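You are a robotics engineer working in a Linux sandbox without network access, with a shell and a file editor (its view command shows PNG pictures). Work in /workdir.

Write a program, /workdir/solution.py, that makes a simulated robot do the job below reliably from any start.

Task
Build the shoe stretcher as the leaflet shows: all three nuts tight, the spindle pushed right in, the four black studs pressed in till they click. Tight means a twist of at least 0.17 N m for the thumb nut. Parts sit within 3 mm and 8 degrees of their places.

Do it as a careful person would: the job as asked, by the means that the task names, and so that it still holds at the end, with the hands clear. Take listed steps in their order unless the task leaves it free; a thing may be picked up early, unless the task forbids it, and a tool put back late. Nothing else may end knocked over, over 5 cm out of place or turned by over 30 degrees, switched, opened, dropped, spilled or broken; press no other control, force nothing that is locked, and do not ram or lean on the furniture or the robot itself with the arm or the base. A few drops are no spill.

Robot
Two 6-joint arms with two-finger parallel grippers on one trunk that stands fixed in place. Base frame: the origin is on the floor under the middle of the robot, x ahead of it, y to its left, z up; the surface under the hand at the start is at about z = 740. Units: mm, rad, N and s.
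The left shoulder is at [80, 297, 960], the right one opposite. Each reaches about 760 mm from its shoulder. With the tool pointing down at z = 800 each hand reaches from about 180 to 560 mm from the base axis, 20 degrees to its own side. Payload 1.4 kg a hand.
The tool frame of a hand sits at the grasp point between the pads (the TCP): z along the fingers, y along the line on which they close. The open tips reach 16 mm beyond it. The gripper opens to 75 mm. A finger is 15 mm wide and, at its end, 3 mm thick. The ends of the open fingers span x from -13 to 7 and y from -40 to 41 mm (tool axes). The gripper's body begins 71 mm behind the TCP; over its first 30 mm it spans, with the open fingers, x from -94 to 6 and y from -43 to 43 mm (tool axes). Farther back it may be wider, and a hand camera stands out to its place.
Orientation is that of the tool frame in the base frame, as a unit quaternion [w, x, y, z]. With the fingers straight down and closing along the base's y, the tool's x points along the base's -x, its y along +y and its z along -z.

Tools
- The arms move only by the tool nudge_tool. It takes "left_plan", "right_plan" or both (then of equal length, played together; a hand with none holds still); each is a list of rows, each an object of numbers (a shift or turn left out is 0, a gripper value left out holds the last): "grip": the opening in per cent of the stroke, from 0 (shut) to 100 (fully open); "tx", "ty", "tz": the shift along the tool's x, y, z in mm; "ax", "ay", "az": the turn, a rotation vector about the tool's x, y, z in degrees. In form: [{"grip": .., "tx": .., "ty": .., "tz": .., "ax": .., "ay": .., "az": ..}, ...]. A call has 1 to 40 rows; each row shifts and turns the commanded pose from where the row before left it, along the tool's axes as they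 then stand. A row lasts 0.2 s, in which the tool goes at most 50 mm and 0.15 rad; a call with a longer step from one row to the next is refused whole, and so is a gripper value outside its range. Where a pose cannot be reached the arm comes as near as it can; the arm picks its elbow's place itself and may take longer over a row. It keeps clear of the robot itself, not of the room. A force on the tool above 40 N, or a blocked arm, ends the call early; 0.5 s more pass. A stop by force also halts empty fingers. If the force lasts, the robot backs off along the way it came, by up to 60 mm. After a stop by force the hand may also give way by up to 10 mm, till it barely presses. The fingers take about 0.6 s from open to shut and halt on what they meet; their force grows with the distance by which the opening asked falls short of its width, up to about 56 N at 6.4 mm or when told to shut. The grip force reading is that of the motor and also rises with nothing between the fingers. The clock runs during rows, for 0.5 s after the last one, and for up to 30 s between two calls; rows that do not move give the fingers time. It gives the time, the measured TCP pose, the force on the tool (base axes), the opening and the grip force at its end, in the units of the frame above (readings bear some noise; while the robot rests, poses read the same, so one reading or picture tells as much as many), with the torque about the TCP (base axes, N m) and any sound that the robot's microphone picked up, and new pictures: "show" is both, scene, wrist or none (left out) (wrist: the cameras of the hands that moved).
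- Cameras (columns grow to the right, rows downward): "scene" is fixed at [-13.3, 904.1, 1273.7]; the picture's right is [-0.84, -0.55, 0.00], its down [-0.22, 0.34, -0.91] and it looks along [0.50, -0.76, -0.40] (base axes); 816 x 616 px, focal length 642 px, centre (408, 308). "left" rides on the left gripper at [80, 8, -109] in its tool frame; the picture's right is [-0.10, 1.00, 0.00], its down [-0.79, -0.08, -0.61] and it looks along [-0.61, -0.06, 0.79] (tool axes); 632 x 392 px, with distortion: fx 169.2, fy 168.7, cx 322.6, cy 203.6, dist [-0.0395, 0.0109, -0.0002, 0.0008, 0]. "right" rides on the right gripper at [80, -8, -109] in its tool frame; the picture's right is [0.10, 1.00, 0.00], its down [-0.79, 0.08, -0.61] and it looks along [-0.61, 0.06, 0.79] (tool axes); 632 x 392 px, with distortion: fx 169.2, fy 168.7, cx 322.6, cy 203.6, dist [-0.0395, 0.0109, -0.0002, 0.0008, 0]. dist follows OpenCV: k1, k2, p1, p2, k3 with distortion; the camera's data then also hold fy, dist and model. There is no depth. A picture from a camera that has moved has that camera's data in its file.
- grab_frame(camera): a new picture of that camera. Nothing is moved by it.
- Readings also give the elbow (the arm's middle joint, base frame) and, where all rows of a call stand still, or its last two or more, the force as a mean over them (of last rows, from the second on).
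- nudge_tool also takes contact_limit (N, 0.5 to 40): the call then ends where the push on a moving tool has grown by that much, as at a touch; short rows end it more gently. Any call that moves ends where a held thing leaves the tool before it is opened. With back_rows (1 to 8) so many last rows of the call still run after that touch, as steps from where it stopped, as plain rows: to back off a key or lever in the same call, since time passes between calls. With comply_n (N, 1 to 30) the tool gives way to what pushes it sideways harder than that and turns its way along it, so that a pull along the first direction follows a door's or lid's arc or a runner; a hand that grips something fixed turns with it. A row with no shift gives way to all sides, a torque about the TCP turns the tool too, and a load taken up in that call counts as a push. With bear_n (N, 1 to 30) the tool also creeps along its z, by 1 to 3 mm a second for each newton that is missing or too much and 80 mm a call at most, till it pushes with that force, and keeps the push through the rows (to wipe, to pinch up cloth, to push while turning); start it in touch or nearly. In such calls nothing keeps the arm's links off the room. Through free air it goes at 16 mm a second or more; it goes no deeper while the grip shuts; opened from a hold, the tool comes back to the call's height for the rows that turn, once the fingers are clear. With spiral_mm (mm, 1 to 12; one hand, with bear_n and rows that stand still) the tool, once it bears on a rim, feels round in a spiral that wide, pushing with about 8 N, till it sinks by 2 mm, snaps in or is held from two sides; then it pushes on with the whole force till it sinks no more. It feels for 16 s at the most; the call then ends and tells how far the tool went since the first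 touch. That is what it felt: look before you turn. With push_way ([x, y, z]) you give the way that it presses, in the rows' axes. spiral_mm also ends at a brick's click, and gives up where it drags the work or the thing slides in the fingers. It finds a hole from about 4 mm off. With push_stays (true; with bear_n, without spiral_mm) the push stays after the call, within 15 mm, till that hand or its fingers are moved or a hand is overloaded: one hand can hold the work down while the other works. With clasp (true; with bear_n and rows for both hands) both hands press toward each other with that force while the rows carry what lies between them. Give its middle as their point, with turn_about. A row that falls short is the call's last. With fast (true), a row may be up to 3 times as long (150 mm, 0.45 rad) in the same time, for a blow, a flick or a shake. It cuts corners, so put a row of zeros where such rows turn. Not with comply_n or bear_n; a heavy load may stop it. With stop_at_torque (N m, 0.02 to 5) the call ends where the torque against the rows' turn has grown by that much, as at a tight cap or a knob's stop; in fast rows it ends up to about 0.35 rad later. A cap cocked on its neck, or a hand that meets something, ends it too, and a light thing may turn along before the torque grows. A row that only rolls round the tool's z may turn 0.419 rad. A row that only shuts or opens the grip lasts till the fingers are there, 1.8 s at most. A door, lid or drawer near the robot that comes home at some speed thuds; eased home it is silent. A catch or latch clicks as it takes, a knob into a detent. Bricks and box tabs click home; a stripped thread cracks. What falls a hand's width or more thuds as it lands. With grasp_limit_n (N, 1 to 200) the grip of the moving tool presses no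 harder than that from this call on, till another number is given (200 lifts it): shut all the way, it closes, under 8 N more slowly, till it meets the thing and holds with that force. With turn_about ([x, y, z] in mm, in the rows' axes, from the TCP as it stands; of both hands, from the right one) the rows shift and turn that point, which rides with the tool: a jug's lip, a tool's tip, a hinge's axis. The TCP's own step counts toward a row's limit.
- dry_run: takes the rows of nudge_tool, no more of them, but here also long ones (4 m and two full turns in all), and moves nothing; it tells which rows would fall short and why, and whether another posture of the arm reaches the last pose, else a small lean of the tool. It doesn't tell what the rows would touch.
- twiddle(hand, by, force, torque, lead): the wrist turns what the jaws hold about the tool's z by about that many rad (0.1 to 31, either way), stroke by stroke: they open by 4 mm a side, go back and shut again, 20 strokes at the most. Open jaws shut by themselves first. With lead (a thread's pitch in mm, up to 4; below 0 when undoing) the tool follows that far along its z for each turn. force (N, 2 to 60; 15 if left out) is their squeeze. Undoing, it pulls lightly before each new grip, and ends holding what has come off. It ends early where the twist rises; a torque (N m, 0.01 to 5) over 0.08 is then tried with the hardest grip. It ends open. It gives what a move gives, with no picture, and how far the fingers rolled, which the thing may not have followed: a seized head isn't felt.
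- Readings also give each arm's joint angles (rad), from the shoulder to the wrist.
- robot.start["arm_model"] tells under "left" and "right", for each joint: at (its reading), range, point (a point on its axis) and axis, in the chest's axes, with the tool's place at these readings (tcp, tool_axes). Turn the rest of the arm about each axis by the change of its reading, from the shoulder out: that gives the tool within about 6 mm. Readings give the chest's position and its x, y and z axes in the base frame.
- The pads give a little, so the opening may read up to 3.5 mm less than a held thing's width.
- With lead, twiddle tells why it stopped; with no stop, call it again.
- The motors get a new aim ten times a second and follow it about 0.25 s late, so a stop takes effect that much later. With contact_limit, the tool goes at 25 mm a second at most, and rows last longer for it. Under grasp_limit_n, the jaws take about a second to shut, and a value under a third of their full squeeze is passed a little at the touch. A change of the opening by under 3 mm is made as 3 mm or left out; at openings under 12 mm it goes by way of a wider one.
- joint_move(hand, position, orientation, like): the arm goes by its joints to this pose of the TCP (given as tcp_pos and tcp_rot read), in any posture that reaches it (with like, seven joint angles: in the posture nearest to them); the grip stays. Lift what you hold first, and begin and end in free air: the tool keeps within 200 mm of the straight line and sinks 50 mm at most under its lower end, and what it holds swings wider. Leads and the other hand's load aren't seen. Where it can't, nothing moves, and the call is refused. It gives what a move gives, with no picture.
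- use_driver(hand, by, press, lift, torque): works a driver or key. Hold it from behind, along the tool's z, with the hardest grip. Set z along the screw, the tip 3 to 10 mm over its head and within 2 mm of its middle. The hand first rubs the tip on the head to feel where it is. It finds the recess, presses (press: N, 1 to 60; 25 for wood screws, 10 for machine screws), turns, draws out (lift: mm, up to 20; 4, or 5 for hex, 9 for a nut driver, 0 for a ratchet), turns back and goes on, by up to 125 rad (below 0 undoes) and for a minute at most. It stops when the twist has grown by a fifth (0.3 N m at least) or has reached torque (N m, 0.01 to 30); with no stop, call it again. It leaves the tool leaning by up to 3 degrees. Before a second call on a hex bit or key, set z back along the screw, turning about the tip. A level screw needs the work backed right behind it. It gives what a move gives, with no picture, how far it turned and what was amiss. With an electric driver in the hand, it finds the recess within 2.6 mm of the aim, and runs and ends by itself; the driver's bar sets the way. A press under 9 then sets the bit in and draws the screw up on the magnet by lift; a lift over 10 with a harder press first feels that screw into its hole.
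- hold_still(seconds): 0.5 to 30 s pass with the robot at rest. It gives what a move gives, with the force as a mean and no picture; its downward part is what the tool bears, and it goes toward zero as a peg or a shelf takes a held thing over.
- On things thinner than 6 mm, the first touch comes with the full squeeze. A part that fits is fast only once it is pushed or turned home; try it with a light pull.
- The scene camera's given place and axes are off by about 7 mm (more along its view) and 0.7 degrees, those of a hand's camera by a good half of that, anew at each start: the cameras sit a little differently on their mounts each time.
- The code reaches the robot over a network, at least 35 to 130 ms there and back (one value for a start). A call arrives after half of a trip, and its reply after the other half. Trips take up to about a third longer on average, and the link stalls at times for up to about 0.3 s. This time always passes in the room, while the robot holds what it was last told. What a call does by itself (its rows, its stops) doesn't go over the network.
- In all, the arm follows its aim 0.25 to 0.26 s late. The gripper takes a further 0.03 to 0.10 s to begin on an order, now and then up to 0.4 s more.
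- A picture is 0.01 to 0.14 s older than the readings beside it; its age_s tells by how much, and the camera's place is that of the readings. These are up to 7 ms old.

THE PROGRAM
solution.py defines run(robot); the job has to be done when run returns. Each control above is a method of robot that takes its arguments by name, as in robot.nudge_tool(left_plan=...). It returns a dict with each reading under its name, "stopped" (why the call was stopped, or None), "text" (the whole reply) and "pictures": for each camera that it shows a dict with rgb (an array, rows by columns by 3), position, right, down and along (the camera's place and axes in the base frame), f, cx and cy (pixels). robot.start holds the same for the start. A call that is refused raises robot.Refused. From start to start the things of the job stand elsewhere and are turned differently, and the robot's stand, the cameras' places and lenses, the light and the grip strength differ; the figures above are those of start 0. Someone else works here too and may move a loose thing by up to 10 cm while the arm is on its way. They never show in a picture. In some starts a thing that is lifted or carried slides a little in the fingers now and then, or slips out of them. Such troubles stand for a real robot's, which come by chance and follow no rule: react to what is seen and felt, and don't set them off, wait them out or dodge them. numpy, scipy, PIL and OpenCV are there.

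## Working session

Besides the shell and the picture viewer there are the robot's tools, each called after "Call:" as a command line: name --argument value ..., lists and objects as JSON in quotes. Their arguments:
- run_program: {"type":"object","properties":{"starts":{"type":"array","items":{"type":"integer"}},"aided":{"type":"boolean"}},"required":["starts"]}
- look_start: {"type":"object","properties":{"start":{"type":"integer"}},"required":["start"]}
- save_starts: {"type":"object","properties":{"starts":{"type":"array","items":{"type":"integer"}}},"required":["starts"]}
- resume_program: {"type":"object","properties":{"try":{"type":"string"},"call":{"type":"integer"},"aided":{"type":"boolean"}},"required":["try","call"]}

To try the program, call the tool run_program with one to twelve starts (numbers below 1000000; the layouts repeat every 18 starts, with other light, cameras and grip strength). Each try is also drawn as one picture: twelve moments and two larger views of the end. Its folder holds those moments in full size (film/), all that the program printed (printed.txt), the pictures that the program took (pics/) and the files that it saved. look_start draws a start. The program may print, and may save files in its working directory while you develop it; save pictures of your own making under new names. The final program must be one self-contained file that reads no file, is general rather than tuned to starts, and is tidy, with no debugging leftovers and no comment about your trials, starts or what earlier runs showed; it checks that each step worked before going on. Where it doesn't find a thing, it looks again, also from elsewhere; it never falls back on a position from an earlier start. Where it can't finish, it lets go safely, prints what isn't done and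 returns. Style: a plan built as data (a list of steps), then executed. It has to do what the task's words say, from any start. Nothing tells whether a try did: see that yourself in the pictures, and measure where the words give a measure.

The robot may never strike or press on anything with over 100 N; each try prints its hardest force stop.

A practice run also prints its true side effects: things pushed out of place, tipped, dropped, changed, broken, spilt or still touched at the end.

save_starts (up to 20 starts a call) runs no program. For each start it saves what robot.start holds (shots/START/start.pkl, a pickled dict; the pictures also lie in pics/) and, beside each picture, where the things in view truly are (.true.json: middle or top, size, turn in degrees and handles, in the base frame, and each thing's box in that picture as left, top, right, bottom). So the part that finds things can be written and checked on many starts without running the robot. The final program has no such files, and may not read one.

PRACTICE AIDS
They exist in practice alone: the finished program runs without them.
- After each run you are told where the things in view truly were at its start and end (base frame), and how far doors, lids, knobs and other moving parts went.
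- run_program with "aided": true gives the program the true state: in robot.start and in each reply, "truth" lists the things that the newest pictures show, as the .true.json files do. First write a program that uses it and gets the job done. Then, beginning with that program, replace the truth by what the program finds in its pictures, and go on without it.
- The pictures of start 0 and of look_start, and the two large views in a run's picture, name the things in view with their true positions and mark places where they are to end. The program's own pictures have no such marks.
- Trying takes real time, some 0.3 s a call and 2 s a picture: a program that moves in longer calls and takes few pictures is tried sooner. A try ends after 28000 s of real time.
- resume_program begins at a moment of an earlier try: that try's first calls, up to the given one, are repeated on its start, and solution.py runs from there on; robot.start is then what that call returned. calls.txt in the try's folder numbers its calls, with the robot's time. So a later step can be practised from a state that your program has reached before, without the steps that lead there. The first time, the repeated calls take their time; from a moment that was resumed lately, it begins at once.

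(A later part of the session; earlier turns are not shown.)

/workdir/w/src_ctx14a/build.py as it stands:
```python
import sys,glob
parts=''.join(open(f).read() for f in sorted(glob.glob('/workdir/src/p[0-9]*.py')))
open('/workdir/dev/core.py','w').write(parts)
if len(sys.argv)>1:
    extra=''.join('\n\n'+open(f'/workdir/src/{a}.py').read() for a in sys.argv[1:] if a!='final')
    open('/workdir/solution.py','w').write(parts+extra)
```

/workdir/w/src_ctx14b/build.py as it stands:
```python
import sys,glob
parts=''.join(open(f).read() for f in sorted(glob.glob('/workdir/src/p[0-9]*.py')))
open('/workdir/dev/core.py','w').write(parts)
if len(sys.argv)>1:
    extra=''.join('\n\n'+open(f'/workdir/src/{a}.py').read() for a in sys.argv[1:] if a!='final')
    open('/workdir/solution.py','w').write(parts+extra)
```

```bash
cd /workdir; cat src/p6_plan.py
```

```text
# ---------------------------------------------------------------- planning

FINGER_EDGES = FINGERS[1].points
FINGER_PROBES = thin(np.vstack([thin(FINGER_EDGES[FINGER_EDGES[:, 2] > -8], 5), thin(FINGER_EDGES, 16),
                                thin(FINGER_EDGES[(FINGER_EDGES[:, 0] < -20) & (FINGER_EDGES[:, 2] > -45)], 7)]), 3)
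BODY_PROBES = np.vstack([PALM.vertices, CAMERA.vertices, thin(np.vstack([PALM.points, CAMERA.points]), 36)])
PAD_PROBES = np.array([(x, 0, z) for z in range(-12, 16, 3) for x in np.linspace(7, -6.7 - 0.75 * (14.5 - z), 5)])
JOINT_MARGIN = np.array([0.1, 0.1, 0.08, 0.06, 0.06, 0.1])
HOVER, STOP_COST, FAR_COST, ARMS_LENGTH = 45, 2.0, 8.0, 520


def finger_probes(opening):
    one = FINGER_PROBES + np.asarray(opening)[..., None, None] * Y / 2
    return np.concatenate([one, one * (1, -1, 1)], axis=-2)


def carry_each(poses, points):
    return points @ poses[..., :3, :3].swapaxes(-1, -2) + poses[..., None, :3, 3]


class Terrain:
    """Height maps of the work area: as it is, and widened by a small and a large margin."""

    def __init__(self, bodies):
        chart = relief(bodies)
        self.charts = [chart, widen(chart, 2.5), widen(chart, 10)]

    def depth(self, margin, poses, points):
        """How far the points, carried by each of the poses, reach into the terrain."""
        points = carry_each(poses, points)
        return (lookup(self.charts[margin], points) - points[..., 2]).max(-1)

    def cost(self, margin, tools, openings):
        """Infinite where the hand would touch something, and small where it would come close."""
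        fingers = finger_probes(openings)
        blocked = (self.depth(margin, tools, fingers) > 0) | (self.depth(2, tools, BODY_PROBES) > -3)
        return np.where(blocked, np.inf, 0.4 * (self.depth(margin + 1, tools, fingers) > 0))


def reach_cost(arm, tools):
    """Infinite where the arm cannot take the tool or meets its own camera, and small where a joint is near its limit."""
    q = arm.joints_for(tools)
    slack = np.minimum(q - JOINT_LOW, JOINT_HIGH - q) - JOINT_MARGIN
    camera = carry_each(tools, CAMERA.balls[0][0][None])[..., 0, :] - arm_base(arm.side)
    upper = np.stack([np.cos(q[..., 0]) * np.sin(q[..., 1]), np.sin(q[..., 0]) * np.sin(q[..., 1]), np.cos(q[..., 1])], -1)
    room = norm(camera - upper * np.clip((camera * upper).sum(-1, keepdims=True), -60, UPPER_ARM))
    cost = 0.5 * (np.clip(1 - slack / 0.25, 0, 1) ** 2).sum(-1) + 24 * (1 - q[..., 2]).clip(0) ** 3
    return np.where((slack.min(-1) < 0) | (room < 115), np.inf, cost)


def platform_gap(tools):
    """How far the body of the hand stays from the robot's own stand."""
    points = carry_each(tools, BODY_PROBES)
    return np.maximum(points[..., 0] - PLATFORM_EDGE, points[..., 2] - PLATFORM_TOP).min(-1)


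@dataclass
class Pinch:
    """Where the fingers can close on a part: the point between them, and the direction in which they close.
    Held so, the part may fit into its seat. Near an end of the part, the fingers have to close squarely."""
    point: tuple
    across: np.ndarray
    width: float
    cost: float = 0.0
    fits: bool = True
    at_end: bool = False


def toe_pinches(side):
    return [Pinch((-53, 1.2 * side, 13), Y, 25.4, at_end=True), Pinch((-60, 0.8 * side, 14), Y, 24.6, 0.5, at_end=True),
            Pinch((-9, 4.3 * side, 25), Y, 27.7, 0.8, False), Pinch((22, -0.5 * side, 17), Y, 40.7, 0.4, False),
            Pinch((-30, -6 * side, 18.3), Z, 36.7, 0.8, False), Pinch((14, -8 * side, 16), Z, 32.3, 0.5, False)]


PINCHES = {
    "frame": [Pinch((27, 0, 40), Y, 53.8), Pinch((-3, 0, 3.3), Y, 17.9), Pinch((-50, 0, 3.3), Y, 17.9, 1.0)]
    + [Pinch((27, y, 40), spin(Z, yaw)[:3, 0], 5.8, 1.0) for y in (24, -24) for yaw in range(0, 180, 30)],
    "left toe": toe_pinches(1),
    "right toe": toe_pinches(-1),
    "heel": [Pinch((0, 0, 20), X, 35.2), Pinch((6, 0, 20), Y, 49.2, 0.3)],
    "wedge": [Pinch((-5, 0, 34.2), Y, 23.6), Pinch((-5, 0, 24), Y, 23.6, 0, False), Pinch((0, 0, 24), X, 26.5, 0.5, False)],
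    "bearing": [Pinch((0, 0, 26.6), Y, 19.6), Pinch((0, 0, 26.6), X, 21.6, 0.3),
                Pinch((0, 0, 15), Y, 19.6, 0, False), Pinch((0, 0, 15), X, 21.6, 0, False)]
    + [Pinch((x, 0, 24), Y, 19.6, 1.2, False) for x in (5, -5)] + [Pinch((0, y, 24), X, 21.6, 1.2, False) for y in (4, -4)],
    "link": [Pinch((0, 0, 3), X, 23.6), Pinch((0, 0, 3), Y, 63.8, 0.8)],
    "nut": [Pinch((0, 0, 10.5), Y, 22.6), Pinch((0, 0, 6.5), Y, 22.6, 0.5, False)],
    "stud": [Pinch((0, 0, 15.3), Y, 15.6), Pinch((0, 0, 10), Y, 15.6, 0.5, False)],
    "spindle": [Pinch((-15, 0, -2), Y, 7.7), Pinch((20, 0, -2), Y, 7.7, 0.5, False),
                Pinch((60, 0, -2), Y, 7.7, 1.5, False)],
}
HANDLES = {"spindle": [Pinch((-104, 0, -5), Y, 24.4)], "frame": PINCHES["frame"][1:3] + [Pinch((-30, 0, 3.3), Y, 17.9)]}
GRIP = [("tool", float, (4, 4)), ("square", float, (4, 4)), ("width", float), ("cost", float), ("fits", bool)]
SKEWS = list(itertools.product((-15, 0, 15), repeat=2))


def combine(*choices):
    """All products of one pose from each list of (pose, cost) choices, with the sums of their costs."""
    poses, costs = np.eye(4)[None], np.zeros(1)
    for options in choices:
        poses = (poses[:, None] @ np.array([T for T, _ in options])).reshape(-1, 4, 4)
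        costs = np.add.outer(costs, [cost for _, cost in options]).ravel()
    return poses, costs


def grips_on(kind, pinches, yaw=0, lean=0):
    """Tool poses in a part's axes. A skewed grip is turned and leant off the square one that it closes to."""
    shape, grips = SHAPES[kind], []
    twins = shape.twins()[:12] if shape.axis is Z else shape.twins() if shape.axis is X else [np.eye(4)]
    rest = ([(spin(Z, 0), 0), (spin(Z, 180), 0)], [(shift(z=-10), 0), (shift(z=-13.5), 0.6)])
    tilts = [(spin(Y, tilt), 0) for tilt in range(-180, 180, 10)]
    turned, leant = [(spin(Z, yaw), (yaw / 25) ** 2)], [(spin(X, lean), (lean / 15) ** 2)]
    for pinch in pinches:
        at = [(twin @ pose(pinch.point), pinch.cost) for twin in twins]
        facing = [(pose(turn=Rotation.align_vectors([pinch.across], [Y])[0].as_matrix()) @ DOWN, 0)]
        square, _ = combine(at, facing, tilts, *rest)
        pads = carry_each(square, np.vstack([PAD_PROBES + s * (pinch.width / 2 + 1.5) * Y for s in (1, -1)]))
        free = ~np.any([(pads @ planes[:, :3].T + planes[:, 3]).max(-1).min(-1) < 0 for planes in shape.planes], axis=0)
        tools, costs = combine(at, turned, facing, tilts, leant, *rest)
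        costs += np.inf if pinch.at_end and (yaw or lean) else 0
        grips += [(tools[k], square[k], pinch.width, costs[k], pinch.fits) for k in np.flatnonzero(free)]
    return np.rec.array(grips, dtype=GRIP)


class Routes:
    """The ways to bring a thing to a goal, at once or by way of stops on the table.

    A goal is a list of poses that the thing passes in one grip; without goals, any stop will do that leaves it upright.
    A thing that is to be slid is taken by its handle and goes to its goal at once.
    """

    def __init__(self, job, thing, goals, slid=False):
        self.job, self.thing, self.goals, self.slid = job, thing, goals, slid
        self.terrain = job.terrain(but=thing)
        self.grips = grips_on(thing.kind, (HANDLES if slid else PINCHES)[thing.kind])

    def costs(self, T, grips, terrain, margin, spare, strict=30):
        """For each hand and each grip, the cost of holding the thing at a pose."""
        tools = T @ grips.tool
        slant = np.arccos(np.clip(-tools[:, 2, 2], -1, 1)) / DEG
        costs = np.full((2, len(tools)), np.inf)
        use = np.flatnonzero(slant < 66)
        for k, hand in enumerate(self.job.hands):
            costs[k, use] = np.maximum(reach_cost(hand, tools[use]), reach_cost(hand, shift(z=30) @ tools[use]))
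        use = np.flatnonzero(np.isfinite(costs).any(0))
        costs[:, use] += terrain.cost(margin, tools[use], np.minimum(grips.width[use] + spare, 75))
        return costs + 0.5 * (slant / strict) ** 2

    def to_goals(self, grips):
        """For each goal, hand and grip, the cost of finishing there."""
        if not self.goals:
            return np.full((1, 2, len(grips)), np.inf)
        strict = 30 if self.thing.kind == "frame" else 15
        costs = [np.max([self.costs(T, grips, self.terrain, 0, 7, strict) for T in goal], axis=0) for goal in self.goals]
        return np.where(grips.fits, costs, np.inf)

    def to_stops(self, grips):
        return np.array([self.costs(T, grips, self.terrain, 1, 14) for T in self.stops]) + self.stop_costs[:, None, None]

    @cached_property
    def free_places(self):
        shape, ups, as_is = self.thing.shape, LOOKS[self.thing.kind].rests, self.thing.pose()[2, :3]
        ups = ups[:1] if as_is @ ups[0] > 0.8 else ups + (as_is,) * int(np.max(np.array(ups) @ as_is) < 0.98)
        room = np.minimum(room_in((self.terrain.charts[0] <= TABLE) & ~self.job.reserved), self.job.table - 15)
        spots, places = np.mgrid[260:540:10, -330:331:10].reshape(2, -1).T, []
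        for (k, up), yaw in itertools.product(enumerate(ups), range(0, 360, 30)):
            rest = spin(Z, yaw) @ shape.lying(up)
            clear = lookup(room, spots[:, None] + thin(carry(rest, shape.probes)[:, :2], 8)).min(1)
            for anchor in ((420, 220), (420, -220), (340, 0)):
                best = np.argmax(np.minimum(clear, 40) - 0.15 * norm(spots - anchor) - 99 * (clear < 10))
                cost = max(0, 1 - clear[best] / 35) + (up is as_is) * (20 if self.thing.kind == "stud" else 3)
                if clear[best] >= 10:
                    places.append((shift(*spots[best], TABLE) @ rest, cost, k == 0))
        if not places:
            raise Trouble(f"there is no free place for the {self.thing.kind}")
        return [np.array(column) for column in zip(*places)]

    stops = property(lambda self: self.free_places[0])
    stop_costs = property(lambda self: self.free_places[1])

    @cached_property
    def onward(self):
        """For each stop, the cost from there on; for each hand and grip, the same while it holds the thing."""
        at_stops, holding = self.to_stops(self.grips), self.to_goals(self.grips).min(0)
        for _ in range(3):
            from_stop = (at_stops + holding + self.grips.cost).min((1, 2)) + STOP_COST
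            from_stop[self.free_places[2] & (not self.goals)] = 0
            holding = np.minimum(holding, (at_stops + from_stop[:, None, None]).min(0))
        return from_stop, holding

    def first(self):
        """The hand, the grip and the opening with which to begin, or None if there is no grip."""
        T, terrain = self.thing.pose(), self.job.terrain()

        def best(grips, spares, later):
            costs = np.array([self.costs(T, grips, terrain, 1, spare) + 0.25 * k for k, spare in enumerate(spares)])
            costs += later + grips.cost
            for spare in range(6, max(spares), 10):
                blocked = np.isinf(self.costs(T, grips, self.terrain, 0, spare))
                costs[np.array(spares) > spare] += np.where(blocked, np.inf, 0)
            k, side, index = np.unravel_index(np.argmin(costs + self.job.whim(costs.shape[1:])), costs.shape)
            return costs[k, side, index], self.job.hands[side], grips[index], min(grips.width[index] + spares[k], 75)

        options = [best(self.grips, (24, 16, 10), self.to_goals(self.grips).min(0))]
        if options[0][0] > STOP_COST and not self.slid:
            options = [best(self.grips, (24, 16, 10), self.onward[1])]
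            if options[0][0] > FAR_COST and not self.job.on_frame(self.thing):
                options += [best(self.skewed_grips(*skew), (50, 30), self.onward[1]) for skew in SKEWS]
        cost, *choice = min(options, key=lambda option: option[0])
        return choice if np.isfinite(cost) else None

    def skewed_grips(self, yaw, lean):
        """A long part slips out of a grip that is both skewed and slanting; it is better drawn nearer first."""
        grips = grips_on(self.thing.kind, PINCHES[self.thing.kind], yaw, lean)
        if self.thing.shape.radius > 50 and self.hook:
            grips.cost[(self.thing.pose() @ grips.tool)[:, 2, 2] > -np.cos(35 * DEG)] = np.inf
        return grips

    @cached_property
    def hook(self):
        """For a thing that is far off: a hand, and the tool poses between which its closed fingers, reaching over
        the thing, draw it nearer. None if that cannot be done."""
        thing, options = self.thing, [(np.inf, 0, None, None)]
        body = carry(thing.pose(), thing.shape.points)
        far = not thing.holder and all(norm((thing.middle() - arm_base(side))[:2]) > ARMS_LENGTH for side in SIDES.values())
        for hand, turn, tilt in itertools.product(self.job.hands * far, (-20, 0, 20), range(35, 61, 5)):
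            tool = tool_pose(thing.middle(), hand.bearing(thing.middle()) + turn, tilt)
            seen, back = carry(inverse(tool), body), -unit(tool[:3, 2] * (1, 1, 0))
            for share, pull in itertools.product((0.15, 0.3, 0.5, 0.7, 0.85), (40, 70, 100)):
                aside = seen[:, 1].min() + share * np.ptp(seen[:, 1])
                crest = min(seen[np.abs(seen[:, 1] - aside) < 5], key=lambda point: point[0])
                steps = [(shift(*mm * back), spin(Y, mm / 6)) for mm in range(0, pull + 1, 10)]
                path = np.array([step @ tool @ shift(crest[0], aside, crest[2]) @ steeper @ shift(-9, 0, -2)
                                 for step, steeper in steps])
                cost = reach_cost(hand, np.array([shift(z=30) @ path[0], *path])).max() + self.terrain.cost(0, path, 0).max()
                cost += 9 * (self.terrain.depth(2, np.array(steps)[1:, 0], body[::9] + 2 * Z).max() > 0)
                cost += abs(share - 0.5) - pull / 60 + self.job.whim(1)[0]
                options.append((cost, len(options), hand, path[[0, -1]]))
        _, _, hand, stroke = min(options)
        return hand and (hand, *stroke)

    def next(self, hand):
        """Where to take the thing, as it now lies in the hand: a goal, or a stop with None for the goal."""
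        held = np.rec.array([(inverse(self.thing.local),) * 2 + (hand.opening + 1, 0, hand.fits)], dtype=GRIP)
        side = self.job.hands.index(hand)
        direct = self.to_goals(held)[:, side, 0]
        if direct.min() > STOP_COST:
            by_stop = self.to_stops(held)[:, side, 0] + np.minimum(self.onward[0], 50)
            if by_stop.min() < direct.min():
                return None, self.stops[by_stop.argmin()]
        if np.isinf(direct.min()):
            return None, self.any_stop(hand)
        return self.goals[direct.argmin()], None

    def any_stop(self, hand):
        """For a thing that is held awkwardly: a free place where it comes as near to the table as the fingers let it."""
        thing, options = self.thing, []
        for stop, yaw, tilt in itertools.product(self.stops[::3], range(0, 360, 30), range(0, 51, 10)):
            tool = tool_pose(stop[:3, 3], yaw, tilt)
            body = carry(tool @ thing.local, thing.shape.vertices)
            lowest = min(body[:, 2].min(), carry(tool, finger_probes(hand.opening + 14))[:, 2].min() + 2)
            tool = shift(*(stop[:2, 3] - body[:, :2].mean(0)), TABLE - lowest) @ tool
            T = tool @ thing.local
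            cost = reach_cost(hand, tool) + 0.2 * (body[:, 2].min() - lowest) + 4 * norm(T[2, :3] - self.stops[0][2, :3])
            options.append((cost + self.terrain.cost(0, shift(z=3) @ tool, hand.opening + 14), len(options), T))
        cost, _, T = min(options)
        if np.isinf(cost):
            raise Trouble(f"there is nowhere to take the {thing.kind}")
        return T
```

```bash
cd /workdir; cat src/p8_job.py
```

```text
# ---------------------------------------------------------------- the bench

SURVEY = (((400, 120, 920), -15, 20), ((450, 380, 920), 10, 28), ((330, 300, 900), 0, 8))
ASIDE, AT_REST = ((230, 500, 950), 40, 0), ((300, 270, 1000), -20, 0)
FIXTURES, PARTS = ("leaflet", "board", "rack"), [kind for kind in LOOKS if kind not in ("board", "rack")]
GENTLE_GRIP, FULL_GRIP = 25, 200
WORK_ZONE, SPINDLE_LANE = np.array([(-118, -50), (152, 50)]), np.array([(-372, -24), (-110, 24)])


def outside(box_corners, points):
    """How far points lie outside a rectangle."""
    return np.maximum(box_corners[0] - points[..., :2], points[..., :2] - box_corners[1]).max(-1)


class Bench:
    """Finds the things on the table, takes them and puts them down."""

    def __init__(self, robot):
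        self.world = World()
        self.hands = self.world.arms = [Hand(self.world, name, robot) for name in SIDES]
        self.table, self.site, self.seat, self.reserved = None, None, None, np.zeros(MAP_SIZE, bool)
        self.setbacks, self.dice = 0, np.random.default_rng(0)

    def whim(self, size):
        """After a setback, a random addition to the costs makes the next attempt a different one."""
        return self.dice.random(size) * 0.6 * self.setbacks

    def terrain(self, but=None):
        return Terrain(self.world.bodies(but))

    def park(self, hand, station=ASIDE):
        if not hand.parked:
            hand.travel(hand.station(*station), self.terrain(hand.load))
            hand.parked = True

    def move(self, hand, goal, opening=None):
        for other in self.hands:
            if other is not hand:
                self.park(other)
        hand.travel(goal, self.terrain(hand.load), opening)

    def survey_poses(self):
        return [(hand, hand.station(*station)) for hand in self.hands for station in SURVEY]

    def survey(self):
        """Looks over the table from both sides, and charts its edges and the leaflet."""
        shots = []
        for hand, T in self.survey_poses():
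            self.move(hand, T, 75)
            shots.append((hand, hand.reading, hand.snapshot()))
            self.world.observe(hand, shots[-1][2], [kind for kind in LOOKS if kind not in ("link", "spindle", "stud")])
            shots[-1][2].blurred.clear()
        for hand, reading, view in shots:
            view.pose = hand.pose_for(reading) @ hand.mount
        bare, white = (chart_colour([view for _, _, view in shots], colour) for colour in (BARE, WHITE))
        self.table, leaflet = table_room(bare), leaflet_pose(bare, white)
        if leaflet is not None and not self.world.named("leaflet"):
            Thing(self.world, "leaflet", leaflet @ shift(y=-8), scatter(0, 0))
        self.complete()

    def viewpoints(self, spot, count):
        """Hands and tool poses from which a spot is seen well, from different sides."""
        terrain, options, chosen = self.terrain(), [], []
        for hand, turn, tilt, far in itertools.product(self.hands, range(-90, 91, 30), (0, 15, 30, 45), (115, 170)):
            T = tool_pose((*spot[:2], TABLE + 15), hand.bearing(spot) + turn, tilt) @ shift(-30, 0, -far)
            if terrain.depth(2, T, np.vstack([finger_probes(75), BODY_PROBES])) < -20 and not hand.load:
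                options.append((reach_cost(hand, T) + abs(turn) / 90 + abs(tilt - 15) / 40 + far / 200, hand, T))
        for cost, hand, T in sorted(options, key=lambda option: option[0]):
            if np.isfinite(cost) and len(chosen) < count and all(gap_between(T, S)[1] > 50 for _, S in chosen):
                chosen.append((hand, T))
        return chosen

    def missing(self):
        """The kinds to look for: parts that are unaccounted for, or what they lie on."""
        world = self.world
        holders = [kind for kind in HOLDERS if not world.named(kind) and (world.loads[kind] or kind == "frame")]
        riding = [kind for holder in holders for kind, _ in world.loads[holder]]
        return holders + [kind for kind in PARTS[1:] if len(world.named(kind)) + riding.count(kind) < COUNTS[kind]]

    def lookouts(self):
        """Where to look from: around the places where things were lost, then all over the table."""
        for spot in self.world.lost:
            yield from ((*viewpoint, (spot, 220)) for viewpoint in self.viewpoints(spot, 3))
        for x, y in ((380, 0), (380, -260), (380, 260), (620, -250), (620, 0), (620, 250), (620, 470), (240, 130),
                     (240, -130), (350, 470), (400, -470)):
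            yield from ((*viewpoint, None) for viewpoint in self.viewpoints(np.array([x, y, TABLE]), 1))
        yield from ((hand, T, None) for hand, T in self.survey_poses() if not hand.load)

    def homes(self):
        """The places made for parts, each as the kind, the holder and the poses that the part may have there."""
        for holder in self.world.things:
            for kind, place in HOLDERS.get(holder.kind, ()):
                yield kind, holder, [holder.pose() @ place]

    def search_homes(self, hand, view):
        for kind, holder, poses in list(self.homes()):
            taken = any(t.kind == kind and norm(t.pose()[:3, 3] - poses[0][:3, 3]) < 10 for t in holder.riders())
            if kind in self.missing() and not taken and norm(poses[0][:3, 3] - view.pose[:3, 3]) < 330:
                thing = Thing(self.world, kind, poses[0], scatter(1, 1), holder)
                if not self.world.choose(hand, view, thing, poses, scatter(3, 1.5), World.FIND):
                    self.world.forget(thing)

    def search_from(self, hand, T, area):
        """Looks for what is missing: standing on the table, in a place made for it, or fallen."""
        self.move(hand, T, 75)
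        world, view = self.world, hand.snapshot()
        world.observe(hand, view, self.look_alikes(*self.missing()), area=area)
        if world.lost:
            self.search_homes(hand, view)
        if world.lost and self.missing():
            known = list(world.things)
            world.observe(hand, view, self.missing(), True, area)
            for thing in [t for t in world.things if t not in known and not t.holder and t.nearest > 260]:
                for hand, T in self.viewpoints(thing.middle(), 1):
                    self.move(hand, T, 75)
                    world.observe(hand, hand.snapshot(), [thing.kind], True, (thing.middle(), 60))
                if thing in world.things and thing.nearest > 260:
                    world.forget(thing)

    def complete(self):
        """Looks around until every part is accounted for."""
        lookouts = self.lookouts()
        while self.missing():
            hand, T, area = next(lookouts, (None, None, None))
            if not hand:
                raise Trouble(f"not found: {', '.join(self.missing())}")
            with contextlib.suppress(Trouble):
                self.search_from(hand, T, area)
        self.world.lost.clear()

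    def look_alikes(self, *kinds):
        """These kinds, and the loose parts that may have been taken for them."""
        colours = {LOOKS[kind].colour for kind in kinds}
        return sorted({*kinds, *(t.kind for t in self.world.things
                                 if t.kind in PARTS and not t.holder and LOOKS[t.kind].colour in colours)})

    def confirm(self, hand, thing):
        """Looks at a thing that is about to be taken; True if it is what and where it was thought to be."""
        world, before = self.world, thing.pose()
        seen = hand.look(*filter(None, [thing.holder]), thing)
        hemmed_in = (thing.holder and seen[0]) or (world.named("frame") and self.on_frame(thing))
        endwise = thing.kind == "nut" and abs(unit(hand.view.pose[:3, 3] - thing.middle()) @ before[:3, 2]) > 0.95
        seen[-1] = seen[-1] or ((hemmed_in or endwise) and thing.score > 0.33)
        if thing.holder and seen[0] is False and not seen[-1]:
            world.lose(thing.holder)
        elif not thing.holder and thing.kind != "frame" and (not seen[-1] or thing.nearest > 240):
            world.observe(hand, hand.view, self.look_alikes(thing.kind), before[2, 2] < 0.9, (thing.middle(), 140))
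        if thing in world.things and not seen[-1]:
            world.lose(thing)
        if thing in world.things and thing.kind == "nut" and abs(thing.pose()[2, 2]) > 0.9:
            self.tell_side(hand.view, thing)
        return thing in world.things and np.all(np.array(gap_between(before, thing.pose())) < (14, 8))

    def tell_side(self, view, nut):
        """A nut has much the same outline either way up, but only its upper side is plain.
        Once a nut has gone astray, less is enough to take it for turned over."""
        as_is, over = nut.pose(), nut.pose() @ spin(X, 180, nut.shape.middle)
        upright = max(as_is, over, key=lambda T: T[2, 2])
        roughness = view.roughness(view.refine(nut.shape, upright, on_table(upright, 0, 2)), (5.5, 7, 8.5), 13.6)
        plain = roughness < (0.055 if "nut" in self.world.strays else 0.11)
        if plain != (upright is as_is):
            nut.place(over, on_table(over, 2, 2))

    def grasp(self, hand, thing, grip):
        """From above the grip, goes down and closes."""
        hand.go([shift(z=9) @ thing.pose() @ grip.tool], 14)
        before, gone = thing.middle(), hand.look(thing) == [False] and thing.score < 0.3
        if gone:
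            self.world.lose(thing)
        if gone or norm(thing.middle() - before) > 6:
            raise Trouble(f"the {thing.kind} has been moved")
        tool = thing.pose() @ grip.tool
        hand.ease(shift(z=-1.5) @ tool, 4)
        if hand.pose()[2, 3] > tool[2, 3] + 4:
            raise Trouble(f"the fingers did not get down beside the {thing.kind}")
        skewed = not np.allclose(grip.tool, grip.square)
        hand.grip(0, **{"grasp_limit_n": GENTLE_GRIP} if skewed else {})
        least, most = (-16, 20) if skewed else (-4, 1.6 if thing.kind == "link" else 4)
        if hand.opening < 3:
            self.world.lose(thing)
        if not least < hand.opening + 1 - grip.width < most or hand.opening < 3:
            raise Trouble(f"the fingers did not close properly on the {thing.kind}")
        thing.place(thing.pose(), scatter(2, 1.5), hand)
        hand.load, hand.fits = thing, grip.fits

    def lift(self, hand, grip):
        """Lifts what was grasped and sees how it lies in the fingers, which square and centre it between them."""
        thing, square = hand.load, inverse(grip.square)
        if thing.kind == "bearing" and (hand.opening > 20.4) != (grip.width > 20.4):
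            square, thing.local = square @ spin(Z, 90), thing.local @ spin(Z, 90)
        hand.rise(22, 8)
        if np.allclose(grip.tool, grip.square):
            local = nudge(move_of(thing.local @ inverse(square)) * (0, 1, 0, 1, 0, 1)) @ square
            lever = twist_map(inverse(local))
            thing.place(hand.pose() @ local, lever @ scatter((1.5, 0.7, 2), 0.7) @ lever.T, hand)
            hand.look(thing)
        else:
            hand.look()
            poses = [blend(hand.pose() @ square, thing.pose(), share) for share in (0, 0.3, 0.6, 1)]
            if not self.world.choose(hand, hand.view, thing, poses, scatter(3, 2)):
                self.world.track(hand, hand.view, thing, (10, 20))

    def take(self, find, goals):
        """Picks up the thing that find names, in a grip that leads on to one of the goals. Gives the hand."""
        for _ in range(7):
            self.complete()
            thing = find()
            routes = Routes(self, thing, goals())
            if not (choice := routes.first()):
                if not routes.hook:
                    raise Trouble(f"there is no way to bring the {thing.kind}")
                self.rake(thing, *routes.hook)
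                continue
            hand, grip, opening = choice
            self.move(hand, self.above(hand, thing.pose() @ grip.tool), opening)
            if self.confirm(hand, thing) and np.isfinite(reach_cost(hand, thing.pose() @ grip.tool)):
                self.grasp(hand, thing, grip)
                self.lift(hand, grip)
                return hand
        raise Trouble("a part was not where it had been seen")

    def rake(self, thing, hand, start, end):
        """Draws a thing nearer with the closed fingers; it then has to be found anew."""
        planned = thing.pose()
        self.move(hand, self.above(hand, start), 60)
        if self.confirm(hand, thing):
            hand.go([shift(z=12) @ thing.pose() @ inverse(planned) @ start], 14, 0)
            hand.look(thing)
            hand.go([thing.pose() @ inverse(planned) @ T for T in (start, end)], 7, force=-Z)
            hand.rise(40)
            thing.place(shift(*(end - start)[:2, 3]) @ thing.pose(), scatter(10, 10))
            self.world.lose(thing)

    def seize(self, thing, goal):
        """Takes hold of a thing that is to be slid to a goal. Gives the hand."""
        if not (choice := Routes(self, thing, [[thing.pose(), goal]], slid=True).first()):
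            raise Trouble(f"there is no way to slide the {thing.kind}")
        hand, grip, opening = choice
        self.move(hand, self.above(hand, thing.pose() @ grip.tool), opening)
        hand.look(*filter(None, [thing.holder]), thing)
        self.grasp(hand, thing, grip)
        return hand

    @staticmethod
    def above(hand, tool):
        """The pose from which to look at a grip."""
        return shift(z=HOVER if np.isfinite(reach_cost(hand, shift(z=HOVER) @ tool)) else 30) @ tool

    def bring(self, find, goals):
        """Takes a thing, by way of stops if need be, until a hand holds it so that it can go to one of the goals."""
        for _ in range(7):
            hand = next((hand for hand in self.hands if hand.load), None) or self.take(find, goals)
            goal, stop = Routes(self, hand.load, goals()).next(hand)
            if goal:
                return hand, goal
            self.set_down(hand, stop)
            if not goals():
                return None, None
        raise Trouble("a part could not be brought round")

    def put_away(self):
        """Sets down whatever is held."""
        if any(hand.load for hand in self.hands):
            self.bring(None, list)

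    def set_down(self, hand, T):
        thing = hand.load
        self.move(hand, shift(z=15) @ T @ inverse(thing.local))
        hand.look(thing)
        hand.go([shift(z=-3.5) @ T @ inverse(thing.local)], 4)
        T = shift(*(thing.middle() - carry(T, thing.shape.middle))[:2]) @ T
        self.let_go(hand, 14)
        thing.place(T, on_table(T, 2, 1.5) + scatter(3, 0.3) * (T[2, 2] < 0.99))
        if hand.look(thing) == [False]:
            self.world.lose(thing)

    def let_go(self, hand, spare):
        """Opens the fingers by so much and rises clear; the load stays where it is."""
        thing, hand.load = hand.load, None
        if thing:
            thing.place(thing.pose(), scatter(1, 1))
        hand.grip(hand.opening + spare, grasp_limit_n=FULL_GRIP)
        hand.rise(max(mm for mm in (20, 35, 50) if mm == 20 or np.isfinite(reach_cost(hand, shift(z=mm) @ hand.pose()))))

    def recover(self):
        """After a setback, raises the hands. After every second one, a load is set down to be taken afresh."""
        for hand in self.hands:
            if hand.load:
                hand.rise(35, 5)
            elif not hand.parked:
                self.let_go(hand, 12)
        if self.setbacks % 2 == 0 and not any(hand.load and hand.load.kind == "stud" for hand in self.hands):
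            self.put_away()

    def withdraw(self):
        """Lets go of everything and takes the hands clear."""
        for action in (self.recover, self.put_away, *(partial(self.park, hand, AT_REST) for hand in self.hands)):
            try:
                action()
            except Exception as trouble:
                print(f"While withdrawing: {trouble}.")

    def choose_site(self):
        """Where the frame is to lie: in easy reach, with a free lane for the spindle and few parts in the way."""
        frame = self.world.named("frame")[0]
        sites = np.array([frame.pose()] + [flat(x, y, yaw) for x in range(280, 461, 10) for y in range(-130, 131, 10)
                                           for yaw in range(-122, -57, 8)])
        yaws = np.arctan2(sites[:, 1, 0], sites[:, 0, 0]) / DEG
        cost = (norm(sites[:, :2, 3] - (350, 0)) / 90) ** 2 + ((yaws + 90) / 30) ** 2 + self.whim(len(sites))
        cost[0] -= 1.5
        spots = carry_each(sites, np.array([(-90, 13, 0), (27, 24, 0), (27, -24, 0), (112, 16, 0), (112, -16, 0),
                                            (-260, 0, 0), (-150, 0, 0)]))
        reach = np.array([norm((spots - arm_base(side))[..., :2]) for side in SIDES.values()])
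        cost += 0.1 * np.maximum(reach - 465, 240 - reach).min(0).clip(0).sum(1) + 0.1 * (285 - spots[..., 0].min(1)).clip(0)
        corners = carry_each(sites, np.array(box(*WORK_ZONE.T.ravel(), 0, 0)))
        cost += 0.3 * (25 - lookup(self.table, corners).min(1)).clip(0)
        back = np.linalg.inv(sites)
        for thing in self.world.things:
            if thing is not frame and not thing.holder:
                points = carry(thing.pose(), thing.shape.laden(thing.load()).probes)
                points = carry_each(back, thin(points[points[:, 2] < TABLE + 60] * (1, 1, 0), 8))
                gap = outside(WORK_ZONE, points).min(1)
                if thing.kind in FIXTURES:
                    gap = np.minimum(gap, outside(SPINDLE_LANE, points).min(1))
                    cost += 0.03 * (35 - gap).clip(0) + 2 * (8 - gap).clip(0)
                else:
                    cost += np.where(gap < 14, 2.5, 0.04 * (40 - gap).clip(0))
        return sites[cost.argmin()]

    def lay_frame(self):
        """Clears a site and lays the frame there."""
        self.put_away()
        self.complete()
        site = self.site = self.choose_site()
        self.reserved = outside(WORK_ZONE, carry(inverse(site), np.dstack([MAP_POINTS, np.zeros(MAP_SIZE)]))) < 10

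        def in_the_way():
            return next((t for t in self.world.things if t.kind in PARTS[1:] and not t.holder and outside(
                WORK_ZONE, carry(inverse(site) @ t.pose(), t.shape.probes)).min() < 12), None)

        while in_the_way():
            thing = in_the_way()
            self.bring(lambda: self.nearest(thing.kind, thing.middle()), list)
        if not self.at_site((8, 6)):
            reserved, self.reserved = self.reserved, np.zeros(MAP_SIZE, bool)
            hand, _ = self.bring(self.frame, lambda: [[site]])
            self.set_down(hand, site)
            self.reserved = reserved
            self.complete()
        if not self.at_site():
            raise Trouble("the frame is not at its site")

    def straighten(self, leeway=(25, 15)):
        """Slides the frame, with what it carries, back to its site if it has got too far from it."""
        if self.at_site(leeway):
            return
        self.put_away()
        frame = self.frame()
        hand = self.seize(frame, self.site)
        held, hand.load = frame.local, None
        frame.place(frame.pose(), on_table(frame.pose(), 3, 3))
        hand.go([shift(z=1) @ self.site @ inverse(held)], 6)
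        T = hand.pose() @ held
        frame.place(flat(*T[:2, 3], yaw_of(T)), on_table(self.site, 3, 3))
        self.let_go(hand, 14)
        if hand.look(frame) == [False]:
            self.world.lose(frame)
            raise Trouble("the frame did not slide along with the hand")

    def at_site(self, leeway=(25, 15)):
        return np.all(np.array(gap_between(self.frame().pose(), self.site)) <= leeway)

    def overhangs(self):
        return not self.at_site() and not lookup(self.table, carry(self.frame().pose(), SHAPES["frame"].vertices)).all()

    def frame(self):
        return self.world.named("frame")[0]

    def on_frame(self, thing):
        return thing.kind != "frame" and outside(WORK_ZONE, carry(inverse(self.frame().pose()), thing.middle())) < -15

    def nearest(self, kind, spot):
        """Of the parts of a kind that are not yet built in, the nearest to a spot."""
        loose = [t for t in self.world.named(kind) if t.holder not in self.world.named("frame")]
        return min(loose, key=lambda t: norm(t.middle() - spot))
```

```bash
cd /workdir; cat src/p7_hand.py; cat w/t2.py; cat w/s3.py; cat dev/ed.py; cat dev/rp.py
```

```text
# ---------------------------------------------------------------- moving

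ELBOW = 3


class Hand(Arm):
    """Moves one arm. Goals are true poses; the aim is the commanded pose, in the arm's own reckoning."""

    def __init__(self, world, name, robot):
        super().__init__(world, name)
        self.robot, self.load, self.fits, self.parked, self.creep, self.steady = robot, None, False, False, 0, True
        self.take_in(robot.start)
        self.read(robot.start)
        self.aim = self.reading
        self.find_mount(robot.start["pictures"][name])

    def take_in(self, reply):
        self.text, self.stopped = reply.get("text") or "", reply.get("stopped")
        self.joints = reply[f"{self.name}_joint angles"]

    def call(self, control, aim, **options):
        """Uses a control of the robot to get to an aim. False if the move was stopped or fell short."""
        try:
            reply = getattr(self.robot, control)(**options)
        except self.robot.Refused as refusal:
            raise Trouble(f"the robot refused a move: {refusal}") from None
        elbow = self.joints[ELBOW]
        self.take_in(reply)
        for arm in self.world.arms:
            arm.read(reply)
        self.steady = self.joints[ELBOW] > 0.9 or abs(self.joints[ELBOW] - elbow) < 0.1
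        for sound in re.findall(r"\b(snap|click|pop)", "".join(re.findall("heard.*", self.text))):
            self.world.clicked = sound != "pop"
        done = not self.stopped and "out of reach" not in self.text
        self.aim, self.creep = (aim, self.creep + 1) if done else (self.reading, np.inf)
        if self.load and ("left the tool" in self.text or self.opening < 1.5):
            raise Trouble(f"the {self.drop().kind} slipped out")
        if not done and control == "nudge_tool" and not self.stopped:
            self.reset_aim()
        return done

    def drop(self):
        """Notes that the hand no longer has its load."""
        thing, self.load = self.load, None
        self.world.lose(thing)
        return thing

    def reset_aim(self):
        """The command creeps from call to call and is only roughly known after a stop; a joint move sets it anew."""
        if self.creep > 4:
            with contextlib.suppress(Trouble):
                self.call("joint_move", self.aim, hand=self.name, position=self.aim[:3, 3].tolist(), like=list(self.joints),
                          orientation=np.roll(Rotation.from_matrix(self.aim[:3, :3]).as_quat(), 1).tolist())
                self.creep = 0

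    def rows(self, aims, pace, degrees_a_row):
        """Rows that lead through the aims, each with the aim at which it ends. A stretched arm is moved slowly."""
        here = self.aim
        for aim in aims:
            mm, degrees = gap_between(here, aim)
            qa, qb = (arm_joints(self.side, T, 0.2) for T in (here, aim))
            swing = max(np.abs(qb - qa)[:3].max() / (0.02 + pace / 350),
                        abs(np.log((qb[2] - STRAIGHT_ELBOW) / (qa[2] - STRAIGHT_ELBOW))) / 0.13)
            count, start = max(1, int(np.ceil(max(mm / pace, degrees / degrees_a_row, swing) - 1e-6))), here
            for k in range(1, count + 1):
                there = blend(start, aim, k / count)
                move = move_of(inverse(here) @ there) / np.repeat([DEG, 1], 3)
                yield dict(zip(("ax", "ay", "az", "tx", "ty", "tz"), move.round(4).tolist())), there
                here = there

    def drive(self, aims, pace, opening=None, **options):
        """Goes through aims at so many mm a row. False if it was stopped on the way."""
        steps = list(self.rows(aims, pace, 24 if options.get("fast") else min(8.4, pace / 2)))
        if opening is not None:
            steps[0][0]["grip"] = float(np.clip(opening / 0.75, 0, 100))
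        for first in range(0, len(steps), 40):
            part = steps[first:first + 40]
            if not self.call("nudge_tool", part[-1][1], **{f"{self.name}_plan": [row for row, _ in part]}, **options):
                return False
        return True

    def go(self, goals, pace, opening=None, force=(0, 0, 0), **options):
        return self.drive([self.reading_for(T, force) for T in goals], pace, opening, **options)

    def ease(self, goal, pace):
        """Goes on down to a goal, allowing for how far the tool now trails its command sideways."""
        lag = np.clip(self.aim[:3, 3] - self.reading[:3, 3], -2, 2) * (0.8, 0.8, 0)
        return self.drive([shift(*lag) @ self.reading_for(goal)], pace)

    def rise(self, mm, pace=14):
        self.drive([shift(z=mm) @ self.aim], pace)

    def grip(self, opening, **options):
        self.drive([self.aim], 1, opening, **options)

    def sweep(self, A, B):
        """Poses from A to B along which the joints turn evenly and the height changes evenly."""
        qa, qb = arm_joints(self.side, A), arm_joints(self.side, B)
        count = int(max(np.abs(qb - qa).max() / 0.068, gap_between(A, B)[0] / 18)) + 1
        path = np.array([arm_chain(self.side, q)[6] for q in np.linspace(qa, qb, count + 1)])
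        path[:, 2, 3] = np.linspace(A[2, 3], B[2, 3], count + 1)
        path[0], path[-1] = A, B
        return path

    def drawn_in(self, T):
        """The tool upright and near the shoulder, on the same bearing and with the same roll."""
        q = arm_joints(self.side, T)
        place = arm_base(self.side) + (360 * np.cos(q[0]), 360 * np.sin(q[0]), -110)
        return tool_pose(place, (q[0] + np.clip(q[5], -1.6, 1.6)) / DEG)

    def path_to(self, goal, terrain, opening, roundabout):
        """A path that keeps the hand and its load above the terrain, and above low things that it does not show."""
        here, paths = self.pose(), []
        margin, floor = (13, 32) if self.load else (24, 48)
        points = [finger_probes(opening), finger_probes(self.opening), BODY_PROBES]
        points += [carry(self.load.local, self.load.shape.laden(self.load.load()).probes)] if self.load else []
        points = np.vstack(points)
        for stations in ([here, self.drawn_in(here), self.drawn_in(goal), goal], [here, goal])[:2 - roundabout]:
            path = np.vstack([self.sweep(A, B) for A, B in zip(stations, stations[1:])])
            needed = np.maximum(terrain.depth(2, path, points) + margin + 30 * bool(self.world.lost), 0)
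            apart = np.abs(np.arange(len(path))[:, None] - np.arange(len(path)))
            low = TABLE + floor - carry_each(path, points)[..., 2].min(1)
            needed = np.maximum(needed, low * (np.minimum(apart[0], apart[-1]) > 2))
            lifts = (needed - 8 * np.maximum(apart - 2, 0)).max(1).clip(0)
            path[:, 2, 3] += lifts
            q = arm_joints(self.side, path)
            beyond = np.maximum(JOINT_LOW - q, q - JOINT_HIGH).clip(0).max()
            path = [path[0]] * (1 + (lifts[0] > 8)) + [*path[2:-1:2]] + [path[-1]] * (1 + (lifts[-1] > 8)) + [goal]
            paths.append((len(path) + lifts.max() / 5 + 500 * beyond, path))
        return min(paths, key=lambda entry: entry[0])[1]

    def travel(self, goal, terrain, opening=None):
        self.parked = False
        for attempt in range(3):
            self.reset_aim()
            path = self.path_to(goal, terrain, self.opening if opening is None else opening, attempt > 0)
            if self.go(path, 45, opening) or gap_between(self.pose(), goal)[0] < 12:
                return
        raise Trouble(f"the {self.name} hand did not get to its goal")

    def snapshot(self):
        """A picture from the hand's camera. A stretched arm is first given time to come to rest."""
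        if not self.steady:
            self.call("hold_still", self.aim, seconds=float(np.clip(5 * (1 - self.joints[ELBOW]), 0.5, 2.5)))
        return self.world.view(self, self.robot.grab_frame(camera=self.name)["pictures"][self.name])

    def look(self, *wanted):
        """Updates the things near the camera; tells for each wanted one whether it is about where it should be."""
        world, view = self.world, self.snapshot()
        near = [(norm(t.middle() - view.pose[:3, 3]), t) for t in world.things
                if t.kind in LOOKS and not t.holder and t not in wanted and view.inside(view.project(t.middle()))]
        for distance, thing in sorted(near, key=lambda entry: entry[0] / np.sqrt(entry[1].shape.radius))[:4]:
            if distance < 400:
                world.track(self, view, thing, ())
        for thing in wanted:
            thing.unsettle(thing.play(0.3, 0.5))
        self.view = view
        return [world.track(self, view, thing) for thing in wanted]
import sys,os; sys.path.insert(0,'/workdir/dev'); import lg
os.makedirs('/workdir/w/rp',exist_ok=True); os.chdir('/workdir/w/rp')
exec(open('/workdir/solution.py').read())
def state(run,ck):
    LOG=lg.load(run); tap=Tap(lg.Fake(LOG,ck)); return unpack(tap,f'/workdir/runs/{run}/ck/{ck:04d}.pkl')[2]
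exec(open('/workdir/'+sys.argv[1]).read())
import glob,pickle
OUT=[]
for d in sorted(glob.glob('/workdir/runs/02[5-8]_start*')):
    run=os.path.basename(d)
    try: LOG=lg.load(run,True)
    except Exception as e: print(run,e); continue
    cks=sorted(int(f[-8:-4]) for f in glob.glob(d+'/ck/*.pkl'))
    if len(cks)<11: continue
    try: tap=Tap(lg.Fake(LOG,cks[8])); B=unpack(tap,f'{d}/ck/{cks[8]:04d}.pkl')[2]
    except Exception as e: print(run,'unpack',e); continue
    last=None;k=0
    for e in LOG:
        if 'left_tcp_pos' in e[3]: last=e[3]
        if e[1]=='grab_frame' and cks[8]<e[0]<cks[min(11,len(cks)-1)]:
            cam=e[2]['camera']; h=[h for h in B.hands if h.name==cam][0]; h.read(last); h.known=None
            if h.opening<30: continue
            for t in last.get('truth',[])+e[3].get('truth',[]):
                if NAMES.get(t['name'])=='nut' and t['centre'][2]<752 and t.get('tilt',0)<3 and norm(h.pose()[:2,3]-t['centre'][:2])<25 and h.pose()[2,3]>785:
                    OUT.append((run,e[0],e[3]['pictures'][cam],h.pose()@h.mount,h.tone,flat(*t['centre'][:2]),[],0,False)); k+=1; break
    print(run,k,end='; ',flush=True); del LOG
pickle.dump(OUT,open('/workdir/w/nut3up.pk','wb'))
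def sub(p,*pairs):
    p='/workdir/src/'+p+'.py'*(not p.endswith('.py')); s=open(p).read()
    for a,b in pairs:
        if isinstance(a,tuple):
            i=s.index(a[0]); j=s.index(a[1],i) if a[1] else len(s); s=s[:i]+b+s[j:]
        else:
            assert s.count(a)==1,(p,a,s.count(a)); s=s.replace(a,b)
    open(p,'w').write(s)
# offline replay of a run from a checkpoint with the current dev build: rp.py run ck [python snippet file]
import sys,os; sys.path.insert(0,'/workdir/dev'); import lg
RUN,ck=sys.argv[1],int(sys.argv[2]); os.makedirs('/workdir/w/rp'+os.environ.get('D',''),exist_ok=True); os.chdir('/workdir/w/rp'+os.environ.get('D',''))
if os.path.exists('trace.txt'): os.remove('trace.txt')
exec(open('/workdir/solution.py').read())
LOG=lg.load(RUN,True); fake=lg.Fake(LOG,ck)
def truth_at(n,kind): return [t for e in LOG if e[0]==n for t in e[3].get('truth',[]) if NAMES.get(t['name'])==kind]
if len(sys.argv)>3: exec(open(os.path.join('/workdir',sys.argv[3])).read())
try: run(fake,f'/workdir/runs/{RUN}/ck/{ck:04d}.pkl' if ck else None)
except SystemExit as e: print(e)
```

```bash
cd /workdir; export OMP_NUM_THREADS=1 OPENBLAS_NUM_THREADS=1; cd src; python build.py lab hook; cd ..; ls runs | grep -E '^03[01]' | tr '\n' ' '; ls runs/030_start80/ck; cat runs/031_start134/printed.txt; cat src/p2_arm.py; grep -n "HOLDERS" -A8 src/p1_shapes.py | head -40
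```

```text
030_start54 030_start55 030_start56 030_start57 030_start58 030_start60 030_start63 030_start64 030_start65 030_start66 030_start80 030_start85 031_start113 031_start115 031_start122 031_start123 031_start124 031_start125 031_start126 031_start128 031_start134 031_start136 031_start138 031_start139 0000.pkl
0014.pkl
0063.pkl
0090.pkl
0138.pkl
0188.pkl
0224.pkl
0264.pkl
0293.pkl
0367.pkl
0421.pkl
0479.pkl
0563.pkl
0606.pkl
0626.pkl
0645.pkl
0664.pkl
Done: look over the table.
Done: lay the frame.
Done: fit the right toe block.
Done: fit the left toe block.
Done: fit the wedge.
Done: fit the bearing.
Done: fit the heel block.
Done: fit the link plate.
Done: tighten the right nut.
Done: tighten the left nut.
Setback (tighten the heel nut): the nut slipped out.
Done: tighten the heel nut.
Setback (push the spindle in): there is no way to bring the spindle.
Setback (push the spindle in): there is no way to bring the spindle.
Setback (push the spindle in): there is no way to bring the spindle.
Setback (push the spindle in): there is no way to bring the spindle.
Setback (push the spindle in): there is no way to bring the spindle.
Setback (push the spindle in): there is no way to bring the spindle.
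Setback (push the spindle in): there is no way to bring the spindle.
Setback (push the spindle in): there is no way to bring the spindle.
Not done: push the spindle in; press the rear stud into the right toe block; press the rear stud into the left toe block; press the front stud into the right toe block; press the front stud into the left toe block


# ---------------------------------------------------------------- arm geometry

SIDES = {"left": 1, "right": -1}
JOINT_LOW = np.array([-2.58, -1.53, 0.42, -1.53, -1.53, -2.05])
JOINT_HIGH = np.array([2.58, 2.05, 3.05, 1.53, 1.53, 2.05])
UPPER_ARM, FOREARM, WRIST = 264.0, (245.0, 60.0), 74.0
STRAIGHT_ELBOW = np.arctan2(FOREARM[1], FOREARM[0])
FLANGE = np.array([-44.0, 0.0, -166.3])
JOINT_AXES, STIFFNESS = (2, 1, 1, 1, 0, 2), np.array([85e3, 85e3, 85e3, 10e3, 10e3, 10e3])
DOWN = spin(Y, 180)


def arm_base(side):
    return np.array([60.0, 300.0 * side, 960.0])


def arm_chain(side, q):
    """The frames of the six joints, then that of the tool."""
    links = ((arm_base(side), Z * q[0]), (X * 20, Y * q[1]), (Z * UPPER_ARM, Y * (q[2] - np.pi / 2)),
             ((FOREARM[0], 0, FOREARM[1]), Y * (q[3] - np.pi / 2)), (-Z * WRIST, X * q[4]), ((0, 0, 0), Z * q[5]),
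             (FLANGE, Y * np.pi))
    return list(itertools.accumulate((pose(*link) for link in links), np.matmul))


def arm_joints(side, T, least_bend=0.0):
    """The joint angles for one tool pose or a stack of them; beyond reach the elbow reads below its limit."""
    M = T[..., :3, :3] @ DOWN[:3, :3]
    wrist = T[..., :3, 3] - M @ FLANGE - arm_base(side)
    yaw = np.arctan2(wrist[..., 1], wrist[..., 0])
    c, s = np.cos(yaw)[..., None], np.sin(yaw)[..., None]
    out, across = c * M[..., 0, :] + s * M[..., 1, :], c * M[..., 1, :] - s * M[..., 0, :]
    pitch = np.arctan2(out[..., 2], M[..., 2, 2])
    r = np.hypot(wrist[..., 0], wrist[..., 1]) - 20 + WRIST * np.sin(pitch)
    z = wrist[..., 2] + WRIST * np.cos(pitch)
    forearm = np.hypot(*FOREARM)
    stretch = (r * r + z * z - UPPER_ARM ** 2 - forearm ** 2) / (2 * UPPER_ARM * forearm)
    bend = np.arccos(np.clip(stretch, -1, np.cos(least_bend)))
    shoulder = np.arctan2(r, z) - np.arctan2(forearm * np.sin(bend), UPPER_ARM + forearm * np.cos(bend))
    elbow = bend + STRAIGHT_ELBOW
    return np.stack([yaw, shoulder, elbow, pitch - shoulder - elbow + np.pi,
                     np.arcsin(np.clip(-across[..., 2], -1, 1)), np.arctan2(across[..., 0], across[..., 1])], -1)


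def tool_pose(place, yaw=0.0, tilt=0.0):
    """Fingers down with the camera behind them as seen along the yaw, then tilted forward."""
    return pose(place, Z * yaw * DEG) @ spin(Y, -tilt) @ DOWN
272:HOLDERS = {
273-    "frame": [],
274-    "board": [("link", flat(70.1, -16.8, 90, 18)), ("spindle", shift(-9, 44.4, 24))],
275-    "rack": [("stud", shift(x, 0, 8)) for x in (-54, -18, 18, 54)],
276-}
```

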